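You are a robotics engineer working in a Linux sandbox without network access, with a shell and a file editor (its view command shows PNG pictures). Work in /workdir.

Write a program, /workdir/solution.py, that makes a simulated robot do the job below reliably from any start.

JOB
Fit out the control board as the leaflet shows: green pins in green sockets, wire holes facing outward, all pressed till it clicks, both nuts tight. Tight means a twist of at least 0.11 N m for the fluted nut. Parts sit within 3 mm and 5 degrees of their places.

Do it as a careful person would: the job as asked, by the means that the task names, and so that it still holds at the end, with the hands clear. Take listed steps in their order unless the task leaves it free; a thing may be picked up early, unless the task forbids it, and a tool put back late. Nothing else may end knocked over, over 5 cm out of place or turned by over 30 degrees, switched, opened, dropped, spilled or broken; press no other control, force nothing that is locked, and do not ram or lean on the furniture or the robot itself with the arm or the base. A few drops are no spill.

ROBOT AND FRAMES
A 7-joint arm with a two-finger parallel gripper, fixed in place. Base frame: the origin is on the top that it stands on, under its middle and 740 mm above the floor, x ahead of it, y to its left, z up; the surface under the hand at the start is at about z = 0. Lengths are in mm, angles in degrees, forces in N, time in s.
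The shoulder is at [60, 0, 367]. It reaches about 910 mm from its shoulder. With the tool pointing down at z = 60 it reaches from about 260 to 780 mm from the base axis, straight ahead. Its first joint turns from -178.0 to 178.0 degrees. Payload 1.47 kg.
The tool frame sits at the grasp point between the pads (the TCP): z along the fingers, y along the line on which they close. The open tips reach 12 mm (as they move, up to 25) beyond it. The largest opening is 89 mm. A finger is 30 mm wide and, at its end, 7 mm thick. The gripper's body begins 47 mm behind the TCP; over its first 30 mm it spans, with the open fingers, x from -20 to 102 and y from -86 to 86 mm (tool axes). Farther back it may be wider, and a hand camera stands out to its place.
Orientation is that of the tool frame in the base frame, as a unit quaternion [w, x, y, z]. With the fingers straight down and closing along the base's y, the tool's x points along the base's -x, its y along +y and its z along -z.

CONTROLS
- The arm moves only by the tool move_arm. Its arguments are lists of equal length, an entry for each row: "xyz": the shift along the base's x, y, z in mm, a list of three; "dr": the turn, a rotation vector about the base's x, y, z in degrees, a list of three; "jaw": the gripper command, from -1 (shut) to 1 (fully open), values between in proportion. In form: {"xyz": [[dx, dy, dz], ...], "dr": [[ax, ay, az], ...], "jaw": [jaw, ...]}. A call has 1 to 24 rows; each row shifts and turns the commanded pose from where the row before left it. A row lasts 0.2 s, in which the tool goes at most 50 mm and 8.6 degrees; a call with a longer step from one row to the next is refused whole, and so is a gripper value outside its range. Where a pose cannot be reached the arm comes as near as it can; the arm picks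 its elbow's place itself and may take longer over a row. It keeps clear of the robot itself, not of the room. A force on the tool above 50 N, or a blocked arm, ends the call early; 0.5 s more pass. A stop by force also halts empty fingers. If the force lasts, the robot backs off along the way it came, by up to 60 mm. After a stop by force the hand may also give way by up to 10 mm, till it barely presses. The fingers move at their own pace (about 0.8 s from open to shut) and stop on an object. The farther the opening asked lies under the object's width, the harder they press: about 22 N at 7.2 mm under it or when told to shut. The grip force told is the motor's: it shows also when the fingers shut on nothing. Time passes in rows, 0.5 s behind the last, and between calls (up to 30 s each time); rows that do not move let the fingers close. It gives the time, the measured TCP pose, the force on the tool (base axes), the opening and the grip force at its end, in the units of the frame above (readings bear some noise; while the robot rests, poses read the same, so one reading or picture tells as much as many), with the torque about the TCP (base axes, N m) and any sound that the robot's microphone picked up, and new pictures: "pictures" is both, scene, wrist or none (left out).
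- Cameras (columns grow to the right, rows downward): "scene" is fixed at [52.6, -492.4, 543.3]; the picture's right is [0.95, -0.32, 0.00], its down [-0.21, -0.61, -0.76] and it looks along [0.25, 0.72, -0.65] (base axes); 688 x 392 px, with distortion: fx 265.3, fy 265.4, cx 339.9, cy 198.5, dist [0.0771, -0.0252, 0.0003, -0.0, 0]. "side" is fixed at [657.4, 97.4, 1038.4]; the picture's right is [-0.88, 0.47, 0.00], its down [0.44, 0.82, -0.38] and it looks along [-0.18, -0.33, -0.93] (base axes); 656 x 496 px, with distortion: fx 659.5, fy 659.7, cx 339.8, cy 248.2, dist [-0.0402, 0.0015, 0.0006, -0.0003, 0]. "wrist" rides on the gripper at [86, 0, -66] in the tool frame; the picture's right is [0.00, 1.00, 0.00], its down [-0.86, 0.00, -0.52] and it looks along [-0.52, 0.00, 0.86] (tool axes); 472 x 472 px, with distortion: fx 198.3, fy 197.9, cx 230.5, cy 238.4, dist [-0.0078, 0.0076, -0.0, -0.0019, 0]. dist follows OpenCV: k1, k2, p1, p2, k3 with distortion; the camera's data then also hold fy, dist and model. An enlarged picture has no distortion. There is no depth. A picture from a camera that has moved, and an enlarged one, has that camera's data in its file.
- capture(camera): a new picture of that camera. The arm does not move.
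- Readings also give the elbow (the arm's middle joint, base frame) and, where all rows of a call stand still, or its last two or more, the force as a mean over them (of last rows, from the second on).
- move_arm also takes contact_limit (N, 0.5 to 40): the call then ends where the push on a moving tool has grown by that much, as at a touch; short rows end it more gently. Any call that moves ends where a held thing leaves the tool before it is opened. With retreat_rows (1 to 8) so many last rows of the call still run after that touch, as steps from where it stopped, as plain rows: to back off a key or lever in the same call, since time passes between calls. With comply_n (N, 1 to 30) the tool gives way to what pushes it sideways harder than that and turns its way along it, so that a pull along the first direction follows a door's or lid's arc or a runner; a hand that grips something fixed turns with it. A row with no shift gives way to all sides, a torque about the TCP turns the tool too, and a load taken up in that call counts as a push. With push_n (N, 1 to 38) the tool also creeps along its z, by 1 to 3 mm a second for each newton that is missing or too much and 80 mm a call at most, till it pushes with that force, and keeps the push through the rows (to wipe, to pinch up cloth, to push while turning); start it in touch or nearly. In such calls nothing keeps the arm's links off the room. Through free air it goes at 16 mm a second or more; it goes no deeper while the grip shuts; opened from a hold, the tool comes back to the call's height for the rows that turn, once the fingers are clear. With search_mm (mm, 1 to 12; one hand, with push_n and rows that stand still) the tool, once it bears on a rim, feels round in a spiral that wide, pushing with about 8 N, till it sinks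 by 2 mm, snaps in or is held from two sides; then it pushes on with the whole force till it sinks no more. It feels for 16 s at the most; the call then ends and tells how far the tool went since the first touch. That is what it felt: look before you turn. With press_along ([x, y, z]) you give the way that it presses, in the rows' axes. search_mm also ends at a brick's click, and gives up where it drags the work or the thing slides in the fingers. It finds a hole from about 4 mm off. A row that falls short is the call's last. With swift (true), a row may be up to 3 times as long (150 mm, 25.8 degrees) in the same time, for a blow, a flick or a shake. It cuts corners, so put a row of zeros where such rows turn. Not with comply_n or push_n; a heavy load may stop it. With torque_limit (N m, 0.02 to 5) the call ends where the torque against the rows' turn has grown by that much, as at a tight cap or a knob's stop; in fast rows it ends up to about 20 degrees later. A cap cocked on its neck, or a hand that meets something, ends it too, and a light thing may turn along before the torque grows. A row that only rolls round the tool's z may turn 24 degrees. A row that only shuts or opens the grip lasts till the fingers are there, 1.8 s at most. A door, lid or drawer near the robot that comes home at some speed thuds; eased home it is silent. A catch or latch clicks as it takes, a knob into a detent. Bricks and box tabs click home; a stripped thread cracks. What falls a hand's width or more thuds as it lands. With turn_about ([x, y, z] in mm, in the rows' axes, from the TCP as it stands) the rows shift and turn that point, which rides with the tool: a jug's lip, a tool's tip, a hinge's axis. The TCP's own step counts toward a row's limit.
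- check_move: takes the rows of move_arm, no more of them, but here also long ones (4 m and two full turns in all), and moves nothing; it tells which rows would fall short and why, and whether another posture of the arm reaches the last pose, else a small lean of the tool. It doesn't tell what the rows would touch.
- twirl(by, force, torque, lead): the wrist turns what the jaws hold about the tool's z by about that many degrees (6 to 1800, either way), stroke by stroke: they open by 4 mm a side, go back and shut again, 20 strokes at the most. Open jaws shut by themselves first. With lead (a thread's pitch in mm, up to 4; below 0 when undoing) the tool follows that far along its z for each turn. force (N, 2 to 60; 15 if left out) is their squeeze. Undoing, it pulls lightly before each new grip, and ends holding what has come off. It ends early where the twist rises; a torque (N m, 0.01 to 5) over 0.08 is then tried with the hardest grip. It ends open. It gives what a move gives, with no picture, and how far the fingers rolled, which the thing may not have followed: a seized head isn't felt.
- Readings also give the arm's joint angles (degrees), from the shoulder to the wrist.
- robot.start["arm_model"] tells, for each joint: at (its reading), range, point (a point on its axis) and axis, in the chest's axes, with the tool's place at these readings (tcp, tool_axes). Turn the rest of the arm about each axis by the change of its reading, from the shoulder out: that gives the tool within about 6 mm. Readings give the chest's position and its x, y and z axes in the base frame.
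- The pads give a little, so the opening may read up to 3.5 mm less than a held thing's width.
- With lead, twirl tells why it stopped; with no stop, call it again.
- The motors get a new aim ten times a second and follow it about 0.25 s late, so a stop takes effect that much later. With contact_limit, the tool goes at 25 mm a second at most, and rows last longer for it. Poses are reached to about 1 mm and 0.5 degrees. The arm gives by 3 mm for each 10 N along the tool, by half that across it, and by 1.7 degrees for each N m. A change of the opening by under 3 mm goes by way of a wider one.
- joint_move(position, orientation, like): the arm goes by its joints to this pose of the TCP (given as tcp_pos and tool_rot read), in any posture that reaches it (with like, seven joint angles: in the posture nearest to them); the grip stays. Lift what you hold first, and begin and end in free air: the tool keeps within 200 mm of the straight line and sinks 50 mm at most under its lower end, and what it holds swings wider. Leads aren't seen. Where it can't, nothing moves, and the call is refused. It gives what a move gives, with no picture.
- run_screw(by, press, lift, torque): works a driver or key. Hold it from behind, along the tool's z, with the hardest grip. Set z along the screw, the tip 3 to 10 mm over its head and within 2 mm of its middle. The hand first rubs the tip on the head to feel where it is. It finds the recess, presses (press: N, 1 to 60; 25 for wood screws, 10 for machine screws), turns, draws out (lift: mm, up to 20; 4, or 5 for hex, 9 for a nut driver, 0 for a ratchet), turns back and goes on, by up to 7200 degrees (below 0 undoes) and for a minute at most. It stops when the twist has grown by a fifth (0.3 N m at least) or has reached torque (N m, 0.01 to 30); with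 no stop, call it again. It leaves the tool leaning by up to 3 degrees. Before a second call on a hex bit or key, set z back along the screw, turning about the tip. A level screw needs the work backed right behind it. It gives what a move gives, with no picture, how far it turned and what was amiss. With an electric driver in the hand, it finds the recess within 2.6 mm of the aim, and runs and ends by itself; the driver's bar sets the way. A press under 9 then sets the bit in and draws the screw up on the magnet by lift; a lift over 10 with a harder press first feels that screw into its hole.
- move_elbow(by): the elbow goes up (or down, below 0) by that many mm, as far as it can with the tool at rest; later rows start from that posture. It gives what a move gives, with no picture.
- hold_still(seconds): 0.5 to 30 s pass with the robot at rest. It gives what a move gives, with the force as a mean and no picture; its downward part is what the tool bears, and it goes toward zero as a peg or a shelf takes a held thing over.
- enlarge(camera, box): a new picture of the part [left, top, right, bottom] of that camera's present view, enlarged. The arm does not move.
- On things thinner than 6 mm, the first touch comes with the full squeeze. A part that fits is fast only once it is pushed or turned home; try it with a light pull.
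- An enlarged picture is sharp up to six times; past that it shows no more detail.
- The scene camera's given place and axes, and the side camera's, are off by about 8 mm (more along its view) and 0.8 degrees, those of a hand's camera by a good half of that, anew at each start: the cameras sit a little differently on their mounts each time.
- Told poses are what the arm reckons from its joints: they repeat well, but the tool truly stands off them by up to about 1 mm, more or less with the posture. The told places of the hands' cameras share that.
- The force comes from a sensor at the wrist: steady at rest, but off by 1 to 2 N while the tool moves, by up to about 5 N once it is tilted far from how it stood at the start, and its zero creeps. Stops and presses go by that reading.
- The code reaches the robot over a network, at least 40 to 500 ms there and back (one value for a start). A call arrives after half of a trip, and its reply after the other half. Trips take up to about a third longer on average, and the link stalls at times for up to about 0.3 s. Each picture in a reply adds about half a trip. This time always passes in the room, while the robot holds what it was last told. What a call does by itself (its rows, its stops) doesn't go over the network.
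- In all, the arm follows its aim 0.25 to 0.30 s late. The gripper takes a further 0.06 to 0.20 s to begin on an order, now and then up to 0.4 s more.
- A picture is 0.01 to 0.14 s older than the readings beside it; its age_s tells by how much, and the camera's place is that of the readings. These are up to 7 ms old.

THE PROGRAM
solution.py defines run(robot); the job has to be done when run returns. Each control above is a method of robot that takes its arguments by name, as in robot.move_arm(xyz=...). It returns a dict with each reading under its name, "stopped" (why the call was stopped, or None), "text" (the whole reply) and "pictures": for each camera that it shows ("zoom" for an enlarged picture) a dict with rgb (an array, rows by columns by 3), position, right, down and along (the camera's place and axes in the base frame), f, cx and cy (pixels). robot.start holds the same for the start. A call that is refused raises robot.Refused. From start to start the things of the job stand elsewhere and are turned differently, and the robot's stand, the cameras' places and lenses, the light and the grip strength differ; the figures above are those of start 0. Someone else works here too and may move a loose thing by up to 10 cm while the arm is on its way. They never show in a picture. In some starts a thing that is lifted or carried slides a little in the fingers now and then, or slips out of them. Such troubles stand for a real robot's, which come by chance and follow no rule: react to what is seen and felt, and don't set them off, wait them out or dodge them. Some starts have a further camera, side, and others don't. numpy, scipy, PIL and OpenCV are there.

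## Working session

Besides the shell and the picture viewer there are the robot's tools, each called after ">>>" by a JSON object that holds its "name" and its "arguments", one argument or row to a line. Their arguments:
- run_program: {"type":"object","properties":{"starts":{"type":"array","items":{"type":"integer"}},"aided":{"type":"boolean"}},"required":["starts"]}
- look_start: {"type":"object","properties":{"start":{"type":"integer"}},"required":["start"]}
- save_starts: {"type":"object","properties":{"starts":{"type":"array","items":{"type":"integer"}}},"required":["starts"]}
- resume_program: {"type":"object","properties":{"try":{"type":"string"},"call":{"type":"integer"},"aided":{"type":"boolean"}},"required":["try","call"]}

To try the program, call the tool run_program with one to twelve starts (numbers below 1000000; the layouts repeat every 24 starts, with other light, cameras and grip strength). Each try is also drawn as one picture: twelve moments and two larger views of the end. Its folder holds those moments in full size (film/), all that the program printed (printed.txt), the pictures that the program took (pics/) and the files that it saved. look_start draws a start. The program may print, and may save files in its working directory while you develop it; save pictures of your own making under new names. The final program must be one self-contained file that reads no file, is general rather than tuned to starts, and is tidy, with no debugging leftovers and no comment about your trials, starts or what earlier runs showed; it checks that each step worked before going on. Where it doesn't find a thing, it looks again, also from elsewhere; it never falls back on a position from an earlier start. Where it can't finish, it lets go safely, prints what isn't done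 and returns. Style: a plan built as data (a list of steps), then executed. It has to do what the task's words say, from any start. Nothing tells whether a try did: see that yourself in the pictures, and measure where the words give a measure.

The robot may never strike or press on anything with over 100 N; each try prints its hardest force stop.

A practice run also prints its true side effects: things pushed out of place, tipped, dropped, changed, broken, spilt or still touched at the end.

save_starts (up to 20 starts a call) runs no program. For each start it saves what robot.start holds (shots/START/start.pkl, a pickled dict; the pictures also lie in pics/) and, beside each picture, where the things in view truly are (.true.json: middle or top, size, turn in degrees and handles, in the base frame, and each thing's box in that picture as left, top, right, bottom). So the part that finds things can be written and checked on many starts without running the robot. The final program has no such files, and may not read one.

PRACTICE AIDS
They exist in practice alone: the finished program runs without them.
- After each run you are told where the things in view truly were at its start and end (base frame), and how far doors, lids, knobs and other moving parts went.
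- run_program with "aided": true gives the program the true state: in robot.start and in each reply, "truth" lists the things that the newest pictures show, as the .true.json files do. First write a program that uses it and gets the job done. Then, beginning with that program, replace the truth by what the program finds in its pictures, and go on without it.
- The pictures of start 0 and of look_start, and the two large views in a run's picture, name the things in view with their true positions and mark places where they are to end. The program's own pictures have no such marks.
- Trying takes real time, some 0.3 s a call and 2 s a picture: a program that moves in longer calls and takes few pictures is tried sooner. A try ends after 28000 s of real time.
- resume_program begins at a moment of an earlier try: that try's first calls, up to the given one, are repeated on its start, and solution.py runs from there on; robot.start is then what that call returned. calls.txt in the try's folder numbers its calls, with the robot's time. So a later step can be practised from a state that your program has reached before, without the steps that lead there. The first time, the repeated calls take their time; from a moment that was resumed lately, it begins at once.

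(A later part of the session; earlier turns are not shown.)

```bash
cd /workdir; cat src/e_arm.py src/f_eye.py src/d_find.py src/a_geom.py
```

```text
# ---------------------------------------------------------------- the arm

def pose_of_reading(reading):
    w, x, y, z = reading["tool_rot"]
    pose = shift(*reading["tcp_pos"])
    pose[:3, :3] = Rotation.from_quat([x, y, z, w]).as_matrix()
    return pose


def pose_of_camera(picture):
    pose = shift(*picture["position"])
    pose[:3, :3] = Rotation.from_matrix(np.c_[picture["right"], picture["down"], picture["along"]]).as_matrix()
    return pose


def jaw_for(opening):
    return float(np.clip(2 * opening / FULL_OPENING - 1, -1, 1))


class Kinematics:
    """The arm's joints, after the model that the robot gives of itself."""

    def __init__(self, start):
        model, chest = start["arm_model"], np.array(start["chest position"])
        self.at, self.range = np.array(model["at"]), np.array(model["range"])
        self.points, self.axes = np.array(model["point"]) + chest, np.array(model["axis"])
        self.tool = shift(*(model["tcp"] + chest))
        self.tool[:3, :3] = Rotation.from_matrix(np.transpose(model["tool_axes"])).as_matrix()
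        self.foot = self.points[0] * [1, 1, 0]

    def forward(self, joints):
        """The tool's pose, and a point on each joint's axis and its direction."""
        turns = Rotation.from_rotvec(self.axes * (joints - self.at)[:, None], degrees=True).as_matrix()
        pose, points, axes = np.eye(4), [], []
        for rotation, point, axis in zip(turns, self.points, self.axes):
            points.append(apply(pose, point))
            axes.append(pose[:3, :3] @ axis)
            pose[:3, 3] += pose[:3, :3] @ (point - rotation @ point)
            pose[:3, :3] = pose[:3, :3] @ rotation
        return pose @ self.tool, np.array(points), np.array(axes)

    def refine(self, goal, joints, margin=6.0):
        """Joint angles near the given ones that put the tool at the goal, or None."""
        low, high = self.range[:, 0] + margin, self.range[:, 1] - margin
        low[3] = 14.0
        for _ in range(40):
            pose, points, axes = self.forward(joints)
            error = np.r_[goal[:3, 3] - pose[:3, 3], 4 * six_of(goal @ inv(pose))[3:]]
            if norm(error) < 0.3:
                return joints
            slope = np.r_[np.radians(np.cross(axes, pose[:3, 3] - points)).T, 4 * axes.T]
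            for _ in range(2):
                change = slope.T @ np.linalg.solve(slope @ slope.T + 0.02 * np.eye(6), error)
                slope = slope * ~((joints <= low) & (change < 0) | (joints >= high) & (change > 0))
            joints = np.clip(joints + change * min(1, 25 / max(np.abs(change).max(), 1e-9)), low, high)
        return None

    def solve(self, goal):
        """An elbow-up posture for the goal, or None."""
        wrist = apply(goal, [0, 0, -247]) - self.foot
        if norm(wrist - self.points[0] * UP) > 730:
            return None
        swing = heading(wrist)
        bend = np.interp(norm(wrist[:2]), [200, 500, 720], [160, 120, 50])
        for roll, pitch in ((0, 45), (0, -45), (80, 45), (-80, 45)):
            joints = np.array([swing, (150 - bend) * 0.6 + 10, 0, bend, roll, pitch, 0.0])
            local = inv(self.forward(joints)[0]) @ goal
            joints[6] = np.clip(heading(local[:2, 0] + [local[1, 1], -local[0, 1]]), -165, 165)
            joints = self.refine(goal, joints)
            if joints is not None and abs(joints[2]) < 70 and joints[5] > -35:
                return joints
        return None


class Trouble(Exception):
    """Something went wrong in a step; it may be tried again."""


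class Arm:
    """The arm and its gripper, with their latest readings.

    clicked: a part was heard to click home. pops: where the fingers were when a part was heard to come loose.
    """

    def __init__(self, robot):
        self.robot, self.kinematics = robot, Kinematics(robot.start)
        self.jaw, self.clicked, self.pops = jaw_for(robot.start["gripper_width"]), False, []
        self.note(robot.start)

    def note(self, reading):
        heard = reading.get("heard", "")
        if "pop" in heard:
            self.pops.append(apply(self.pose, fingers_body(self.opening).outline))
        if "pop" in heard or "snap" in heard:
            self.clicked = heard.rfind("snap") > heard.rfind("pop")
        self.reading, self.pose, self.opening = reading, pose_of_reading(reading), reading["gripper_width"]
        self.joints = np.array(reading["joint angles"])
        return reading

    def rows(self, shifts, turns, **options):
        return self.note(self.robot.move_arm(xyz=np.array(shifts, float).tolist(), dr=np.array(turns, float).tolist(),
                                             jaw=[self.jaw] * len(shifts), **options))

    def wait(self, count=1, **options):
        return self.rows(np.zeros((count, 3)), np.zeros((count, 3)), **options)

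    def grip(self, opening):
        self.jaw = jaw_for(opening)
        self.wait()

    def follow(self, poses, **options):
        """Goes through the poses, one in each row; tells why it was stopped, if it was."""
        steps = [np.r_[b[:3, 3] - a[:3, 3], six_of(b @ inv(a))[3:]] for a, b in zip([self.pose] + poses, poses)]
        for done in range(0, len(steps), 23):
            rows = np.array(steps[done:done + 23] + [np.zeros(6)])
            if self.rows(rows[:, :3], rows[:, 3:], **options)["stopped"]:
                return self.reading["stopped"]
        return None

    def move(self, goal, pace=30.0, **options):
        """Goes straight to the goal at so many mm a row; tells why it was stopped, if it was."""
        way, spin = goal[:3, 3] - self.pose[:3, 3], six_of(goal @ inv(self.pose))[3:]
        parts = np.linspace(0, 1, int(max(norm(way) / pace, norm(spin) / 6)) + 2)[1:]
        return self.follow([shift(*part * way) @ turned_about(self.pose[:3, 3], *part * spin) @ self.pose for part in parts], **options)

    def twirl(self, angle, torque, lead):
        """Turns what is between the fingers, and leaves them open; True if the twist rose to the torque."""
        stopped = self.note(self.robot.twirl(by=angle, force=15, torque=torque, lead=lead))["stopped"]
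        self.jaw = jaw_for(self.opening)
        if stopped and "torque asked for" not in stopped:
            raise Trouble(f"the turning was stopped: {stopped}")
        return bool(stopped)

    def swing(self, joints, goal, splits=2):
        """Goes by the joints, in shorter legs if need be, or else leads the tool along the way that it would take by them."""
        x, y, z, w = Rotation.from_matrix(goal[:3, :3]).as_quat()
        try:
            self.note(self.robot.joint_move(position=goal[:3, 3].tolist(), orientation=[w, x, y, z], like=joints.tolist()))
            stopped = self.reading["stopped"] or self.wait()["stopped"]
        except self.robot.Refused:
            if splits:
                midway = (self.joints + joints) / 2
                self.swing(midway, self.kinematics.forward(midway)[0], splits - 1)
                return self.swing(joints, goal, splits - 1)
            postures = np.linspace(self.joints, joints, int(np.abs(joints - self.joints).sum() / 6) + 3)[1:]
            stopped = self.follow([self.kinematics.forward(posture)[0] for posture in postures])
        if stopped or norm((goal - self.pose)[:3, 3]) > 10:
            raise Trouble(f"the arm did not get there: {stopped}")


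# ---------------------------------------------------------------- the hand camera

BOARD = board_body()


class Eye:
    """The hand camera, with the error of its mount as far as that has been measured."""

    def __init__(self, robot, arm):
        self.robot, self.arm, self.lens = robot, arm, robot.start["pictures"]["wrist"]
        self.mount, self.error, self.bench = inv(arm.pose) @ pose_of_camera(self.lens), np.eye(4), BENCH
        self.width = len(self.lens["rgb"])

    def camera(self, tool):
        return tool @ self.mount @ self.error

    def enlarge(self, centre, half):
        half = np.clip(half, self.width / 12, self.width / 2 - 1)
        centre = np.clip(centre, half, self.width - half)
        reply = self.robot.enlarge(camera="wrist", box=np.r_[centre - half, centre + half].tolist())
        picture = reply["pictures"]["zoom"]
        self.arm.pose = pose_of_camera(picture) @ inv(self.mount)
        return View(picture, pose_of_camera(picture) @ self.error, self.bench)

    def whole_view(self):
        return self.enlarge(np.full(2, self.width / 2), self.width)

    def hand_mask(self, view):
        mask = np.zeros(view.size[::-1], np.uint8)
        for low, high in hand_boxes(self.arm.opening - 4, self.arm.opening + 4)[:-4]:
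            corners = view.project(apply(self.arm.pose, list(product(*zip(low, high)))))
            cv2.fillConvexPoly(mask, cv2.convexHull(corners.astype(np.int32)), 1)
        return cv2.dilate(mask, np.ones((15, 15))) > 0

    def look(self, point, radius):
        """An enlarged picture of what lies within a radius of a point."""
        x, y, depth = apply(inv(self.camera(self.arm.pose)), point)
        scale = self.lens["f"] / max(depth, 20.0)
        return self.enlarge(np.array([self.lens["cx"] + scale * x, self.lens["cy"] + scale * y]), scale * radius)


def solve_mount(sightings, board):
    """The camera's error and the board's pose that best explain sightings of the board and of the fingers.

    A sighting holds the camera as told, the camera as used, the body, its fit, and its pose if that is known.
    """
    def misfits(unknowns):
        terms = [unknowns / [6, 6, 8, 0.6, 0.6, 0.6, 30, 30, 0.7, 0.1, 0.1, 10]]
        for told, used, body, fit, known in sightings:
            due = used @ inv(told @ motion(unknowns[:6])) @ (board @ motion(unknowns[6:]) if known is None else known)
            misfit = np.r_[apply(due, body.middle) - apply(fit.pose, body.middle), six_of(due @ inv(fit.pose))[3:]]
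            play = np.repeat([0.35, 0.08] if known is None else [0.15, 0.2], 3)
            spread = inv(fit.information + 1e-6 * np.eye(6)) + np.diag(play ** 2)
            terms.append(np.linalg.solve(np.linalg.cholesky(spread), misfit))
        return np.concatenate(terms)

    best = least_squares(misfits, np.zeros(12), loss="soft_l1").x
    return motion(best[:6]), board @ motion(best[6:])


def agreement(body, pose, view, others=()):
    """How well the picture's colours bear out the body at this pose, and over what area in mm²."""
    corners = view.project(apply(pose, body.points))
    low, high = np.maximum(corners.min(0), 0), np.minimum(corners.max(0), view.size - 1)
    if (high - low < 4).any():
        return -1.0, 0.0
    step = (high - low).max() / 64
    pixels = np.mgrid[low[0]:high[0]:step, low[1]:high[1]:step].reshape(2, -1).T
    depth, colour, _, index = cast([(body, pose)] + list(others), view, pixels)
    own = index == 0
    if own.sum() < 20:
        return -1.0, 0.0
    evidence = colour_evidence(view.sample(pixels[None, own])[0])
    return evidence[np.arange(own.sum()), colour[own]].mean(), ((step * depth[own] / view.f) ** 2).sum()


def slide_by_colour(body, poses, view, within):
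    """Slides each pose over the bench to where the colours suit it best; the best come first."""
    middle = apply(poses[0], body.middle)
    scale = view.f / view.depth(middle)
    cells, spare = 20, int(np.ceil(within / body.radius * 18))
    step, centre = body.radius * scale / 18, view.project(middle)
    wide = centre + step * np.mgrid[-cells - spare:cells + spare + 1, -cells - spare:cells + spare + 1].T
    evidence = colour_evidence(view.sample(wide, step / 2)) * view.shows(wide, 0)[..., None]
    window = wide[spare:-spare, spare:-spare].reshape(-1, 2)
    ranked = []
    for pose in poses:
        _, colour, _, index = cast([(body, pose)], view, window)
        score = np.zeros((2 * spare + 1,) * 2, np.float32)
        for k in np.unique(colour[index == 0]):
            stencil = (colour == k).astype(np.float32).reshape(2 * cells + 1, -1)
            score += cv2.matchTemplate(np.ascontiguousarray(evidence[..., k]), stencil, cv2.TM_CCORR)
        _, best, _, place = cv2.minMaxLoc(score)
        ends = view.on_level(centre + step * np.array([[spare, spare], place]) - step * spare, middle[2])
        ranked.append((best, shift(*(ends[1] - ends[0])) @ pose))
    return [pose for _, pose in sorted(ranked, key=lambda entry: -entry[0])]


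class Sighting(namedtuple("Sighting", "pose quality agreement area")):
    """A fitted pose, with how well the edges and the colours bear it out."""

    def merit(self):
        return self.quality + 0.3 * self.agreement

    def is_convincing(self):
        return self.merit() > 0.6 and self.agreement > 0.12


def sight(body, pose, view, leeway, others=(), slack=2.5, axes=None):
    """Fits a body whose edges are expected within so many mm, and rates the result."""
    reach = int(np.clip(slack * view.f / view.depth(apply(pose, body.middle)), 5, 60))
    reaches = [r for r in (reach, reach // 2, reach // 4) if r > 4] + [4]
    fit = fit_pose(body, pose, view, leeway, others, reaches, axes)
    return Sighting(fit.pose, fit.quality, *agreement(body, fit.pose, view, others))


def search(body, rests, view, near, within, others=(), sag=0.5):
    """Finds a body that lies in one of its resting poses, turned any way, near a place on the bench."""
    spot = np.r_[near[:2], 0]
    trials = [shift(*spot) @ turn(z=yaw) @ rest for rest in rests for yaw in range(0, 360, 15)]
    leads = []
    for pose in slide_by_colour(body, trials, view, within):
        if len(leads) < 2 + len(rests) and all(norm(six_of(inv(lead) @ pose)[3:]) > 25 for lead in leads):
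            leads.append(pose)
    sightings = []
    for lead in leads:
        finer = [turned_about(apply(lead, body.middle), z=angle) @ lead for angle in (-9, -6, -3, 0, 3, 6, 9)]
        pose = slide_by_colour(body, finer, view, body.radius / 6)[0]
        sightings.append(sight(body, pose, view, [5, 5, sag, 0.5, 0.5, 8], others, body.radius / 25 + 1.5))
    return max(sightings, key=lambda s: max(s.agreement, 0) * s.area * (0.3 + s.quality))


Marks = namedtuple("Marks", "points normals")


def edge_marks(body, pose, view, fingers, tool):
    """Those edges of a held body that show clearly and well away from the fingers, in the tool's frame."""
    edges = visible_edges(body, pose, [(fingers, tool)], view)
    found, strength = edge_peaks(edge_response(view, edges, 6), np.zeros(len(edges.points)), 3.0)
    pixels, depth = edges.pixels + found[:, None] * edges.normals, view.depth(apply(pose, edges.points))
    clear = np.all([cast([(body, pose), (fingers, tool)], view, pixels + [aside, 0])[3] != 1 for aside in (-7, 7)], axis=0)
    points = apply(inv(tool), view.camera[:3, 3] + view.rays(pixels) * depth[:, None])
    return Marks(points[clear & (strength > 0.5)], edges.normals[clear & (strength > 0.5)])


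def slide_of(marks, view, tool):
    """The motion between the pads that lays the marks best on the picture's edges, and how much better than none."""
    middle, logs = marks.points.mean(0), np.log(view.image) @ SHADE_BLIND.astype(np.float32)
    ray = (middle - apply(inv(tool), view.camera[:3, 3])) * [1, 0, 1]
    ways = np.array([np.cross(ray, [0, 1, 0]), ray]) / norm(ray)

    def merits(image, pitch, shifts):
        pixels = view.project(apply(tool, apply(turned_about(middle, y=pitch), marks.points) + (shifts @ ways)[:, None]))
        sides = [cv2.remap(image, (pixels + k * marks.normals).astype(np.float32), None, cv2.INTER_LINEAR, borderMode=cv2.BORDER_REPLICATE)
                 for k in (-6, -2, 2, 6)]
        steps = norm(np.diff(sides, axis=0), axis=-1)
        peaks = np.maximum(steps[1] - 0.25 * (steps[0] + steps[2]), 0)
        return (peaks / (peaks + 0.08)).mean(1) - 0.006 * norm(shifts * [1, 2], axis=1) - 0.002 * abs(pitch)

    best = np.zeros(3)
    for blur, strides, counts in ((2.0, [0.3, 1.5, 2.0], [24, 4, 14]), (1.0, [0.08, 0.3, 0.5], [6, 6, 5])):
        image = cv2.GaussianBlur(logs, (0, 0), blur)
        across, along, pitches = [at + stride * np.arange(-count, count + 1) for at, stride, count in zip(best, strides, counts)]
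        shifts = np.array(list(product(across, along)))
        table = np.array([merits(image, pitch, shifts) for pitch in pitches])
        row, column = np.unravel_index(table.argmax(), table.shape)
        best = np.r_[shifts[column], pitches[row]]
    return shift(*best[:2] @ ways) @ turned_about(middle, y=best[2]), table.max() - merits(image, 0, np.zeros((1, 2)))[0]


"""Fits out the control board as its leaflet shows, guided by the hand camera.

Lengths are in mm, angles in degrees. A pose is a 4 x 4 matrix in the base frame.
"""
from collections import Counter, deque, namedtuple
from copy import copy
from functools import cache
from itertools import product

import cv2
import numpy as np
from numpy.linalg import inv, norm
from scipy import ndimage
from scipy.optimize import least_squares
from scipy.spatial import ConvexHull, KDTree
from scipy.spatial.transform import Rotation

# ---------------------------------------------------------------- poses

UP = np.array([0.0, 0.0, 1.0])


def shift(x=0.0, y=0.0, z=0.0):
    pose = np.eye(4)
    pose[:3, 3] = x, y, z
    return pose


def turn(x=0.0, y=0.0, z=0.0):
    pose = np.eye(4)
    pose[:3, :3] = Rotation.from_rotvec([x, y, z], degrees=True).as_matrix()
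    return pose


def motion(six):
    return shift(*six[:3]) @ turn(*six[3:])


def six_of(pose):
    return np.r_[pose[:3, 3], Rotation.from_matrix(pose[:3, :3]).as_rotvec(degrees=True)]


def apply(pose, points):
    return np.asarray(points, float) @ pose[:3, :3].T + pose[:3, 3]


def turned_about(point, x=0.0, y=0.0, z=0.0):
    return shift(*point) @ turn(x, y, z) @ shift(*-np.asarray(point))


def heading(vector):
    return np.degrees(np.arctan2(vector[1], vector[0]))


def levelled(pose):
    return shift(*pose[:2, 3]) @ turn(z=heading(pose[:, 0]))


def angle_between(a, b):
    return np.degrees(np.arccos(np.clip(a @ b / norm(a) / norm(b), -1, 1)))
```

```bash
cd /workdir; cat src/c_models.py src/b_shape.py src/b_colour.py; cat shim.py; cat lg.py
```

```text
# ---------------------------------------------------------------- the kit
# Each part has its origin in the middle of its underside and the board's axes when fitted:
# x from the IN socket toward the radio, y toward the power supply.

PCB_TOP, POCKET_TOP, STUD_TOP = 15.6, 24.6, 61.0
DRIVER_SOCKETS = [(x, -9, 24.1) for x in (-54, -27, 0, 27, 54)]
TERMINAL_SOCKETS = [(x, -60) for x in (-74, -44, -14)]
FUSE_SOCKETS = [(x, -60) for x in (16, 40)]
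RADIO_SOCKET = (70, -60, 25.0)
STUDS = [(-80, -9), (80, -9)]
PIN_ROWS = (("green", -6.35), ("black", 6.35))


def board_body():
    solids = [slab("mint", 200, 180, 5, 0, 5.8), box("pcb", 0, -33, 183.6, 99.8, PCB_TOP - 1.6, PCB_TOP),
              box("mint", 0, 58.8, 169.2, 51.3, 5.8, 35.2), box("white", 0, 58.8, 169.2, 51.3, 35.2, 35.7)]
    for x, y, top in DRIVER_SOCKETS + [RADIO_SOCKET]:
        solids.append(box("white", x, y, 22.6, 26.6, PCB_TOP, PCB_TOP + 0.02))
        solids += [box(colour, x + row, y, 4.95, 22.5, PCB_TOP, top) for colour, row in PIN_ROWS]
    for colour, (x, y) in zip(("green", "green", "orange"), TERMINAL_SOCKETS):
        solids.append(box(colour, x, y, 15.6, 11.6, PCB_TOP, POCKET_TOP, bore=box(colour, x, y, 11.3, 7.3, PCB_TOP, POCKET_TOP)))
    solids += [box("black", x, y, 6.6, 20.5, PCB_TOP, POCKET_TOP) for x, y in FUSE_SOCKETS]
    solids += [box("black", x, -39, width, 8, PCB_TOP, 16.9) for x, width in ((-60, 12), (-30, 8), (2, 14), (55, 10))]
    solids += [disc("white", x, 11, 5.9, 20.9, 21.4, 12) for x in (-40.5, -13.5, 13.5, 40.5)]
    solids += [disc("metal", x, y, 5, PCB_TOP, STUD_TOP, 8) for x, y in STUDS]
    solids += [disc("black", -23.05 + 6.63 * i, 45 + 10.4 * j, 4.7, 35.7, 35.72, 8) for i in range(16) for j in range(4)]
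    return Body(solids)


def pin_headers():
    solids = []
    for colour, row in PIN_ROWS:
        solids += [box(colour, row, 0, 3.9, 20.2, 6.1, 8.6), box(colour, row, 0, 3.2, 20.4, 10.2, 10.26)]
        solids += [box("yellow", row, 2.54 * (k - 3.5), 0.8, 0.8, 0, 6.1) for k in range(8)]
    return solids


def driver_body(colour):
    fins = [box(colour, 2.65 * k, 0, 0.95, 13.9, 12.3, 22) for k in (-1.5, -0.5, 0.5, 1.5)]
    return Body([box(colour, 0, 0, 16.7, 20.4, 8.6, 10.2), box(colour, 0, 0, 8.9, 13.9, 10.2, 12.3)] + fins + pin_headers())


def radio_body():
    aerial = [box("yellow", 0, y, 8, 0.75, 10.2, 10.25) for y in (6.3, 8.3, 10.3)]
    return Body([box("white", 0, 0, 16.6, 24.9, 8.6, 10.2), box("metal", 0, -3.3, 9, 15.1, 10.2, 13.4)] + aerial + pin_headers())


def terminal_body(colour):
    screws = [disc("metal", x, 1.5, 3.65, 23, 23.2, 12) for x in (-3.8, 3.8)]
    holes = [box("black", x, -5.95, 4.5, 0.2, 12, 18) for x in (-3.8, 3.8)]
    return Body([box(colour, 0, 0, 15.4, 11.9, 8, 23, bevel=0.6), box(colour, 0, 0, 10.4, 6.4, 0, 8)] + screws + holes)


def fuse_body(colour):
    return Body([box(colour, 0, 0, 5, 18.8, 6.7, 19, bevel=0.45)] + [box("metal", 0, y, 0.7, 5.3, 0, 6.7) for y in (-4.7, 4.7)])


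def spacer_body():
    return Body([disc("yellow", 0, 0, 14, 0, 31.6, 24, bore=disc("yellow", 0, 0, 5.5, 0, 31.6, 16))])


def nut_body():
    flutes = [disc("black", 8.76 * np.cos(a), 8.76 * np.sin(a), 4, 0, 11, 10) for a in np.radians(np.arange(0, 360, 36))]
    ring = disc("yellow", 0, 0, 8.5, 11, 11.05, 16, bore=disc("yellow", 0, 0, 5.1, 11, 11.05, 16))
    return Body([disc("black", 0, 0, 19, 0, 11), ring] + flutes)


def fan_body():
    return Body([slab("black", 40, 40, 3, 0, 10), disc("yellow", 0, 0, 18.5, 10, 10.1, 24)])


def bracket_body():
    solids = [slab("lime", 45.8, 45.8, 1, 0, 8, bore=disc("lime", 0, 0, 31.9, 0, 8, 24))]
    for side in (-1, 1):
        solids.append(box("lime", side * 54.5, 0, 69, 17.9, 0, 8, bore=disc("lime", side * 80, 0, 5.7, 0, 8, 12)))
        for other in (-1, 1):
            solids += [box("lime", side * 17.55, other * 21.55, 10.7, 2.7, 8, 13), box("lime", side * 21.55, other * 17.55, 2.7, 10.7, 8, 13)]
    return Body(solids)


# ---------------------------------------------------------------- the hand

FULL_OPENING = 89.0
TOOL_DOWN = turn(y=180)
CAMERA_PLACE = [86, 0, -66]


def tip_reach(opening):
    """How far the fingertips stand out beyond the TCP."""
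    return np.sqrt(55.0 ** 2 - (opening / 2 - 9.4) ** 2) - 30.0


def fingertip_height(tool, opening):
    return apply(tool, list(product((-15, 15), (-opening / 2 - 7, opening / 2 + 7), [tip_reach(opening)])))[:, 2].min()


def fingers_body(opening):
    def plate(width, corner, inner, outer, short):
        arc = np.radians(np.linspace(0, 90, 5))
        end = tip_reach(opening) - short
        outline = [(width / 2 - corner * (1 - np.cos(a)), end - corner * (1 - np.sin(a))) for a in arc] + [(width / 2, end - 38)]
        return [Solid("black", [(sx * x, side * (opening / 2 + y), z) for sx in (-1, 1) for y in (inner, outer) for x, z in outline])
                for side in (-1, 1)]

    return Body(plate(30, 3, 0, 2, 1.4) + plate(32, 4, 2, 6.95, 0) + plate(16.3, 7, 6.95, 13.7, 7.8))


def hand_boxes(width, opening):
    """Boxes (low and high corner, tool frame) round the hand while its fingers go from an opening to a width."""
    tip, inner, outer = tip_reach(width), width / 2 + 1.2, opening / 2
    halves = [(15.3, inner, outer + 7, -26, tip), (8.2, inner, outer + 13.7, -26, tip - 7.8),
              (12, inner, outer + 20, -45, -10), (12, 0, outer + 36, -50, -24)]
    boxes = [[(-x, min(side * a, side * b), back), (x, max(side * a, side * b), front)]
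             for x, a, b, back, front in halves for side in (-1, 1)]
    knuckle = 62 + 0.3 * opening
    boxes += [[(-12, -knuckle, -82), (12, knuckle, -38)], [(-29, -55, -85), (29, 55, -44)], [(-41, -56, -250), (41, 56, -80)],
              [(72, -17, -104), (113, 17, -60)], [(30, -13, -132), (100, 13, -82)], [(-60, -28, -126), (-30, 28, -79)]]
    return np.array(boxes, float)


# ---------------------------------------------------------------- shapes

def thinned(points, spacing):
    return points[np.unique(np.rint(points / spacing), axis=0, return_index=True)[1]]


class Solid:
    """A convex piece of one colour, less an optional convex bore."""

    def __init__(self, colour, points, bore=None):
        self.colour, self.points, self.bore = COLOUR_NAMES.index(colour), np.array(points, float), bore
        hull = ConvexHull(self.points)
        self.planes, self.volume = np.unique(hull.equations.round(5) + 0.0, axis=0), hull.volume
        on = (np.abs(self.points @ self.planes[:, :3].T + self.planes[:, 3]) < 2e-3).astype(int)
        self.edges = np.argwhere(np.triu(on @ on.T >= 2, 1))

    def span(self, origin, rays):
        """Depths at which the rays enter and leave, and the faces' normals there."""
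        slope = rays @ self.planes[:, :3].T + 1e-12
        depth = -(self.planes[:, :3] @ origin + self.planes[:, 3]) / slope
        enter, leave = np.where(slope < 0, depth, -np.inf), np.where(slope > 0, depth, np.inf)
        return enter.max(1), leave.min(1), self.planes[enter.argmax(1), :3], self.planes[leave.argmin(1), :3]

    def hit(self, origin, rays):
        near, far, normal, _ = self.span(origin, rays)
        if self.bore:
            start, end, _, wall = self.bore.span(origin, rays)
            hollow = (start <= near + 0.05) & (near < end) & (start < end)
            near, normal = np.where(hollow, end + 0.02, near), np.where(hollow[:, None], -wall, normal)
        return np.where((near < far) & (near > 0), near, np.inf), normal


class Body:
    """A rigid thing made of solids."""

    def __init__(self, solids):
        self.solids = solids
        pieces = solids + [s.bore for s in solids if s.bore]
        self.ends = np.concatenate([s.points[s.edges] for s in pieces])
        self.points = np.concatenate([s.points for s in solids])
        self.low, self.high = self.points.min(0), self.points.max(0)
        self.middle = (self.low + self.high) / 2
        self.radius = norm(self.points - self.middle, axis=1).max()
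        self.centres = np.array([s.points.mean(0) for s in solids])
        self.radii = np.array([norm(s.points - c, axis=1).max() for s, c in zip(solids, self.centres)])
        self.outline = thinned(np.concatenate([np.linspace(a, b, int(norm(b - a) / 2) + 2) for a, b in self.ends]), 1.5)


def box(colour, x, y, width, length, bottom, top, bevel=0.0, bore=None):
    half = np.array([width, length, top - bottom]) / 2
    insets = bevel * (1 - np.eye(3)) if bevel else np.zeros((1, 3))
    corners = [sign * (half - inset) for sign in product((-1, 1), repeat=3) for inset in insets]
    return Solid(colour, np.array(corners) + [x, y, (bottom + top) / 2], bore)


def disc(colour, x, y, diameter, bottom, top, sides=20, bore=None):
    around = (np.arange(sides) + 0.5) * 2 * np.pi / sides
    radius = diameter / (1 + np.cos(np.pi / sides))
    return Solid(colour, [(x + radius * np.cos(a), y + radius * np.sin(a), z) for z in (bottom, top) for a in around], bore)


def slab(colour, width, length, corner, bottom, top, bore=None):
    """A centred plate with rounded corners."""
    arc = np.radians([0, 30, 60, 90])
    outline = np.c_[width / 2 - corner * (1 - np.cos(arc)), length / 2 - corner * (1 - np.sin(arc))]
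    return Solid(colour, [(sx * x, sy * y, z) for sx, sy, z in product((-1, 1), (-1, 1), (bottom, top)) for x, y in outline], bore)


# ---------------------------------------------------------------- colours
# Each colour as it shows beside a bench top of BENCH, and how far its lightness, depth and hue vary.

BENCH = np.array([150.0, 131.0, 104.0])
COLOURS = {
    "bench": ((138, 119, 91), 0.30, 0.07, 0.03), "black": ((42, 39, 37), 0.50, 0.12, 0.06),
    "green": ((58, 112, 60), 0.42, 0.12, 0.13), "red": ((140, 36, 28), 0.55, 0.35, 0.13),
    "purple": ((52, 30, 72), 0.45, 0.30, 0.09), "orange": ((170, 92, 50), 0.38, 0.15, 0.06),
    "blue": ((55, 115, 175), 0.30, 0.12, 0.05), "pcb": ((41, 60, 95), 0.40, 0.22, 0.06),
    "white": ((170, 162, 156), 0.22, 0.05, 0.025), "metal": ((140, 135, 134), 0.45, 0.06, 0.025),
    "yellow": ((150, 116, 54), 0.42, 0.13, 0.04), "lime": ((105, 132, 62), 0.30, 0.10, 0.06),
    "mint": ((105, 110, 96), 0.45, 0.06, 0.04),
}
COLOUR_NAMES = list(COLOURS)
COLOUR_MEANS = np.log([rgb / BENCH + 0.05 for rgb, *_ in COLOURS.values()])


def colour_evidence(image):
    """For each pixel and colour: from -1 (surely not that colour) to 1 (that, and not the bench)."""
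    grey, logs, odds = np.ones(3) / np.sqrt(3), np.log(image), []
    for mean, (_, lightness, depth, hue) in zip(COLOUR_MEANS, COLOURS.values()):
        tint = (mean - mean.mean()) / norm(mean - mean.mean())
        scaled = (logs - mean) @ np.array([grey / np.sqrt(3) / lightness, tint / depth, np.cross(grey, tint) / hue]).T
        odds.append((1 + (scaled ** 2).sum(-1) / 6) ** -4.5 / (lightness * depth * hue))
    odds = np.stack(odds, -1)
    otherwise = 0.7 * odds[..., :1] + 0.3 * odds.mean(-1, keepdims=True) + 0.1
    return np.clip(np.log(odds / otherwise) / 3.5, -1, 1).astype(np.float32)


# ---- dev shim
import pickle as _pk, time as _tm, os as _os, traceback as _tb
np.set_printoptions(suppress=True,linewidth=200,precision=2)
_log=open('log.txt','w'); _n=[0]; _S={'calls':0}
def log(*a): print(f"[{_S['calls']}]",*a,file=_log,flush=True)
def _overlay(view,scene,name):
    rgb=np.clip((view.image-0.05)*view.bench,0,255); im=(255*(rgb[:,:,::-1]/255.)**0.75).astype(np.uint8).copy()
    b,p=scene[0]; e=visible_edges(b,p,list(scene[1:]),view,step=4)
    for u in e.pixels: cv2.circle(im,tuple(np.round(u).astype(int).tolist()),0,(0,255,255),-1)
    cv2.imwrite(f'v{_S["calls"]:04d}_{name}.jpg',im)
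def _name(body):
    for k,v in globals().items():
        if isinstance(v,Kind) and v.body is body: return k
    return 'BOARD' if body is BOARD else 'FINGERS'
_sight=sight; _search=search
def sight(body,pose,view,leeway,others=(),*a,**k):
    s=_sight(body,pose,view,leeway,others,*a,**k); _S['view']=view
    if not _S.get('in'):
        import sys; fr=sys._getframe(1); me=fr.f_locals.get('self'); arm=getattr(me,'arm',None)
        with open('sights.pkl','ab') as fh: _pk.dump(dict(call=_S['calls'],who=fr.f_code.co_name,name=_name(body),prior=pose,pose=s.pose,q=s.quality,a=s.agreement,leeway=leeway,camera=view.camera,bench=view.bench,tool=arm and arm.pose,opening=arm and arm.opening),fh)
        log('  sight',_name(body),'d',apply(s.pose,body.middle)-apply(pose,body.middle),six_of(s.pose@inv(pose))[3:],'q %.2f a %.2f'%s[1:3]); _overlay(view,[(body,s.pose)]+list(others),_name(body))
    return s
def search(body,rests,view,near,within,others=(),*a,**k):
    _S['in']=1; t=_tm.time(); s=_search(body,rests,view,near,within,others,*a,**k); _S['in']=0
    log('  search',_name(body),len(rests),'at',apply(s.pose,body.middle),'yaw %.0f tilt %.0f'%(heading(s.pose[:,0]),angle_between(s.pose[:3,2],UP)),'q %.2f a %.2f'%s[1:3],'%.1fs'%(_tm.time()-t)); _overlay(view,[(body,s.pose)]+list(others),'s_'+_name(body))
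    return s
_slide_of=slide_of
def slide_of(marks,view,tool):
    t=_tm.time(); m,g=_slide_of(marks,view,tool); c=marks.points.mean(0)
    log('  slide',apply(m,c)-c,'pitch %.1f gain %.3f n %d %.1fs'%(six_of(m)[4],g,len(marks.points),_tm.time()-t))
    rgb=np.clip((view.image-0.05)*view.bench,0,255); im=(255*(rgb[:,:,::-1]/255.)**0.75).astype(np.uint8).copy()
    for u in view.project(apply(tool,marks.points)): cv2.circle(im,tuple(np.round(u).astype(int).tolist()),0,(0,255,255),-1)
    for u in view.project(apply(tool@m,marks.points)): cv2.circle(im,tuple(np.round(u).astype(int).tolist()),0,(255,0,255),-1)
    cv2.imwrite(f'v{_S["calls"]:04d}_slide.jpg',im)
    _pk.dump(dict(points=marks.points,normals=marks.normals,camera=view.camera,f=view.f,centre=view.centre,bench=view.bench,tool=tool,truth=_S.get('truth')),open(f's{_S["calls"]:04d}.pkl','wb'))
    return m,g
class _Robot:
    def __init__(s,r): s.r=r; s.start=r.start; s.Refused=r.Refused
    def __getattr__(s,n):
        def f(**k):
            _S['calls']+=1
            try: r=getattr(s.r,n)(**k)
            except s.Refused as e: log(n,'REFUSED',str(e)[:200]); raise
            if 'truth' in r and n=='enlarge': _S['truth']=r['truth']
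            if n=='enlarge' and not _S.get('k'): _S['k']=1; log('enlarge keys',list(r))
            if n=='enlarge' and any(w in r['text'] for w in ('heard','snap','thud')): log('enlarge HEARD',r['text'][:300])
            if n!='enlarge':
                o={a:b for a,b in k.items() if a not in('xyz','dr','jaw','position','orientation','like')}
                extra={a:b for a,b in r.items() if a not in s.start and a not in('truth','mean force','stops so far') and not a.startswith('stopped') and not a.startswith('joints allow')}
                log(n,len(k.get('xyz',[])) or '',o or '','t',r['time'],r['tcp_pos'],'F',r['contact_force'],'w',r['gripper_width'],r['gripper_force'],'j',(str(np.round(r['joint angles']).astype(int))+(' DEV %.0f'%np.abs(np.array(r['joint angles'])-k['like']).max() if np.abs(np.array(r['joint angles'])-k['like']).max()>25 else '')) if n=='joint_move' else '',(r['stopped'] or '').replace('the force on the tool changed by as much as was asked','TOUCH').split('; the commanded')[0][:140],extra or '','')
            return r
        return f
def _trace(cls,name,fmt):
    f=getattr(cls,name)
    def g(s,*a,**k):
        t=_tm.time()
        try: r=f(s,*a,**k)
        except Trouble as e: log('!!',name,'TROUBLE',e); raise
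        log('--',name,fmt(s,a,r),'%.0fs'%(_tm.time()-t)); return r
    setattr(cls,name,g)
def _truth(p):
    T=_S.get('truth')
    if not T: return ''
    L=T if isinstance(T,list) else T.get('things',[])
    if not L: return ''
    t=min(L,key=lambda t:norm(np.array(t['centre'])-p)); return f"TRUE {t['name']} d {np.array(t['centre'])-p} yaw {t['yaw']} tilt {t['tilt']}"
if 'Fitter' in globals():
    _ln=lambda T:'%.0f'%angle_between(T[:3,2],-UP)
    _hp=lambda s:apply(s.arm.pose@s.hold.pose,s.hold.body.middle)
    _trace(Fitter,'choose',lambda s,a,r:f"{a[0].name}: at {r[0].middle()} lean {_ln(r[0].pose@r[1].tool)}/{_ln(r[1].goal.pose@r[1].tool)} w {r[1].width} area {r[1].area:.0f} {'STAGE' if r[1].goal.onward else ''}")
    _trace(Hand,'close_on',lambda s,a,r:f"vs plan {six_of(s.hold.pose@a[1].tool)} marks {len(s.hold.marks.points)} z {a[0].pose[2,3]:.1f} {_truth(_hp(s))}")
    _trace(Hand,'check_hold',lambda s,a,r:f"{'SLID '+str(apply(s.hold.pose,s.hold.body.middle)-apply(s.hold.taken,s.hold.body.middle))+str(six_of(s.hold.pose@inv(s.hold.taken))[3:]) if r else ''} {_truth(_hp(s))}")
    def _flip(s,a,r):
        t=a[0]
        if len(t.kind.symmetries)>1: return _truth(t.middle())
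        _S['in']=1; m=[sight(t.kind.body,t.pose@turn(z=y),_S['view'],AT_REST,s.scene(t),2) for y in (0,180)]; _S['in']=0
        return 'flip q %.2f/%.2f a %.2f/%.2f'%(m[0][1],m[1][1],m[0][2],m[1][2])+' yaw %.0f '%heading(t.pose[:,0])+_truth(t.middle())
    _trace(Hand,'look_again',_flip)
    _trace(Fitter,'line_up',lambda s,a,r:f"home {r:.1f}")
    _trace(Hand,'set_down',lambda s,a,r:"")
    _trace(Fitter,'standing_in',lambda s,a,r:f"{r is not None}")
    _trace(Hand,'lay_aside',lambda s,a,r:"")
    def _hs(s,a,r):
        st,t=a; out=f"{r:.1f}"
        if len(st.kind.symmetries)==1:
            _S['in']=1; m=[sight(st.kind.body,s.room.board@st.seat@turn(z=y),_S['view'],[0.3,0.3,2,1,1,3],s.scene(t)) for y in (0,180)]; _S['in']=0
            out+=' flip q %.2f/%.2f a %.2f/%.2f'%(m[0][1],m[1][1],m[0][2],m[1][2])
        return out+' '+_truth(apply(s.room.board@st.seat,st.kind.body.middle))
    _trace(Fitter,'height_seen',_hs)
    _trace(Fitter,'recover',lambda s,a,r:"")
    _trace(Scout,'seek',lambda s,a,r:a[0].name)
    _trace(Scout,'survey',lambda s,a,r:f"{len(s.room.loose)} parts, err {six_of(s.eye.error)}")
    _trace(Fitter,'attempt',lambda s,a,r:"DONE "+a[0].name)
    _way=Scout.way_to
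    def _wt(s,goal,joints,load):
        r=_way(s,goal,joints,load)
        if r is None:
            log('NO WAY from',s.arm.joints,'to',joints); room=s.room
            _pk.dump(dict(goal=goal,joints=joints,load=load,at=s.arm.joints,pose=s.arm.pose,opening=s.arm.opening,board=room.board,loose=[(_name(t.kind.body),t.pose) for t in room.loose],fitted=[x.name for x in room.fitted]),open(f'noway{_S["calls"]}.pkl','wb'))
        return r
    Scout.way_to=_wt
    _survey=Scout.survey
    def _sv(s,kinds):
        _survey(s,kinds); room=s.room
        _pk.dump(dict(error=s.eye.error,bench=s.eye.bench,board=room.board,loose=[(_name(t.kind.body),t.pose) for t in room.loose],tall=room.tall,clutter=room.clutter,bare=room.bare,bearing=s.bearing,start={k:v for k,v in s.arm.robot.start.items() if k!='pictures'}),open('world.pkl','wb'))
    Scout.survey=_sv
if 'run' in globals():
    _run=run
    def run(robot):
        t=_tm.time()
        try: _run(_Robot(robot))
        finally: print('real %.0f s'%(_tm.time()-t))
import sys,re
L=open(f'runs/{sys.argv[1]}/log.txt').read().split('\n'); a,b=int(sys.argv[2]),int(sys.argv[3]); brief=len(sys.argv)>4
n=0
for l in L:
    m=re.match(r'\[(\d+)\]',l)
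    if m: n=int(m[1])
    if a<=n<=b:
        if re.search(r"move_arm (1 |2 \{'contact_limit': 4\}) ?t .* j\s*$",l) and (brief or 'contact' in l): continue
        if brief and re.search(r"(move_arm|joint_move) .* j\s*(\[.*\])?\s*$",l): continue
        l=re.sub(r"\{'contact_limit': ([\d.]+)\}",r"c\1",l).replace('move_arm','m').replace('joint_move','J').replace(', ',' ')
        print(re.sub(r' +',' ',l)[:int(__import__('os').environ.get('W',170))])
```

```bash
cd /workdir; ls runs/022_start8 | grep -v '^v0' | head -30; cat runs/022_start8/printed.txt | head -60; grep -n "attempt\|Trouble\|TROUBLE" runs/022_start8/log.txt | head -100
```

```text
calls.txt
film
film.png
log.txt
pics
printed.txt
s0197.pkl
s0200.pkl
s0225.pkl
s0228.pkl
s0254.pkl
s0257.pkl
s0282.pkl
s0285.pkl
s0291.pkl
s0361.pkl
s0364.pkl
s0387.pkl
s0390.pkl
s0396.pkl
s0400.pkl
s0431.pkl
s0434.pkl
s0440.pkl
s0444.pkl
s0474.pkl
s0477.pkl
s0485.pkl
s0489.pkl
s0521.pkl
driver in E0: the part did not click home
radio module: the part did not click home
radio module: the radio module did not come up with the hand
second spacer: the part has slid too far in the fingers
fan bracket: the part found no way in
first nut: the board is not where it was seen
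first nut: the board is not where it was seen
first nut: the board is not where it was seen
first nut: the board is not where it was seen
first nut: the board is not where it was seen
first nut: the board is not where it was seen
first nut: the board is not where it was seen
first nut: the board is not where it was seen
first nut: the board is not where it was seen
first nut: the board is not where it was seen
Stopped: first nut failed 10 times.
Not done: first nut, second nut, fan
real 1442 s
193:[209] -- attempt DONE driver in X 30s
234:[238] -- attempt DONE driver in Y 28s
273:[265] -- attempt DONE driver in Z 28s
326:[306] !! attempt TROUBLE the part did not click home
354:[328] -- attempt DONE driver in Z 17s
377:[346] -- attempt DONE driver in E0 16s
415:[372] -- attempt DONE driver in E1 28s
471:[414] -- attempt DONE terminal block in IN 41s
529:[458] -- attempt DONE terminal block in BED 46s
588:[503] -- attempt DONE terminal block in HOT 48s
686:[576] -- attempt DONE fuse in 15A 73s
786:[651] -- attempt DONE fuse in 10A 68s
844:[696] !! attempt TROUBLE the part did not click home
877:[718] !! attempt TROUBLE the radio module did not come up with the hand
943:[765] -- attempt DONE radio module 46s
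991:[799] -- attempt DONE first spacer 35s
1023:[822] !! line_up TROUBLE the part has slid too far in the fingers
1024:[822] !! attempt TROUBLE the part has slid too far in the fingers
1109:[887] -- attempt DONE second spacer 42s
1192:[947] !! attempt TROUBLE the part found no way in
1284:[1014] -- attempt DONE fan bracket 100s
1312:[1033] !! line_up TROUBLE the board is not where it was seen
1313:[1033] !! attempt TROUBLE the board is not where it was seen
1363:[1068] !! line_up TROUBLE the board is not where it was seen
1364:[1068] !! attempt TROUBLE the board is not where it was seen
1414:[1103] !! line_up TROUBLE the board is not where it was seen
1415:[1103] !! attempt TROUBLE the board is not where it was seen
1464:[1137] !! line_up TROUBLE the board is not where it was seen
1465:[1137] !! attempt TROUBLE the board is not where it was seen
1513:[1170] !! line_up TROUBLE the board is not where it was seen
1514:[1170] !! attempt TROUBLE the board is not where it was seen
1562:[1203] !! line_up TROUBLE the board is not where it was seen
1563:[1203] !! attempt TROUBLE the board is not where it was seen
1611:[1236] !! line_up TROUBLE the board is not where it was seen
1612:[1236] !! attempt TROUBLE the board is not where it was seen
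1660:[1269] !! line_up TROUBLE the board is not where it was seen
1661:[1269] !! attempt TROUBLE the board is not where it was seen
1709:[1302] !! line_up TROUBLE the board is not where it was seen
1710:[1302] !! attempt TROUBLE the board is not where it was seen
1758:[1335] !! line_up TROUBLE the board is not where it was seen
1759:[1335] !! attempt TROUBLE the board is not where it was seen
```

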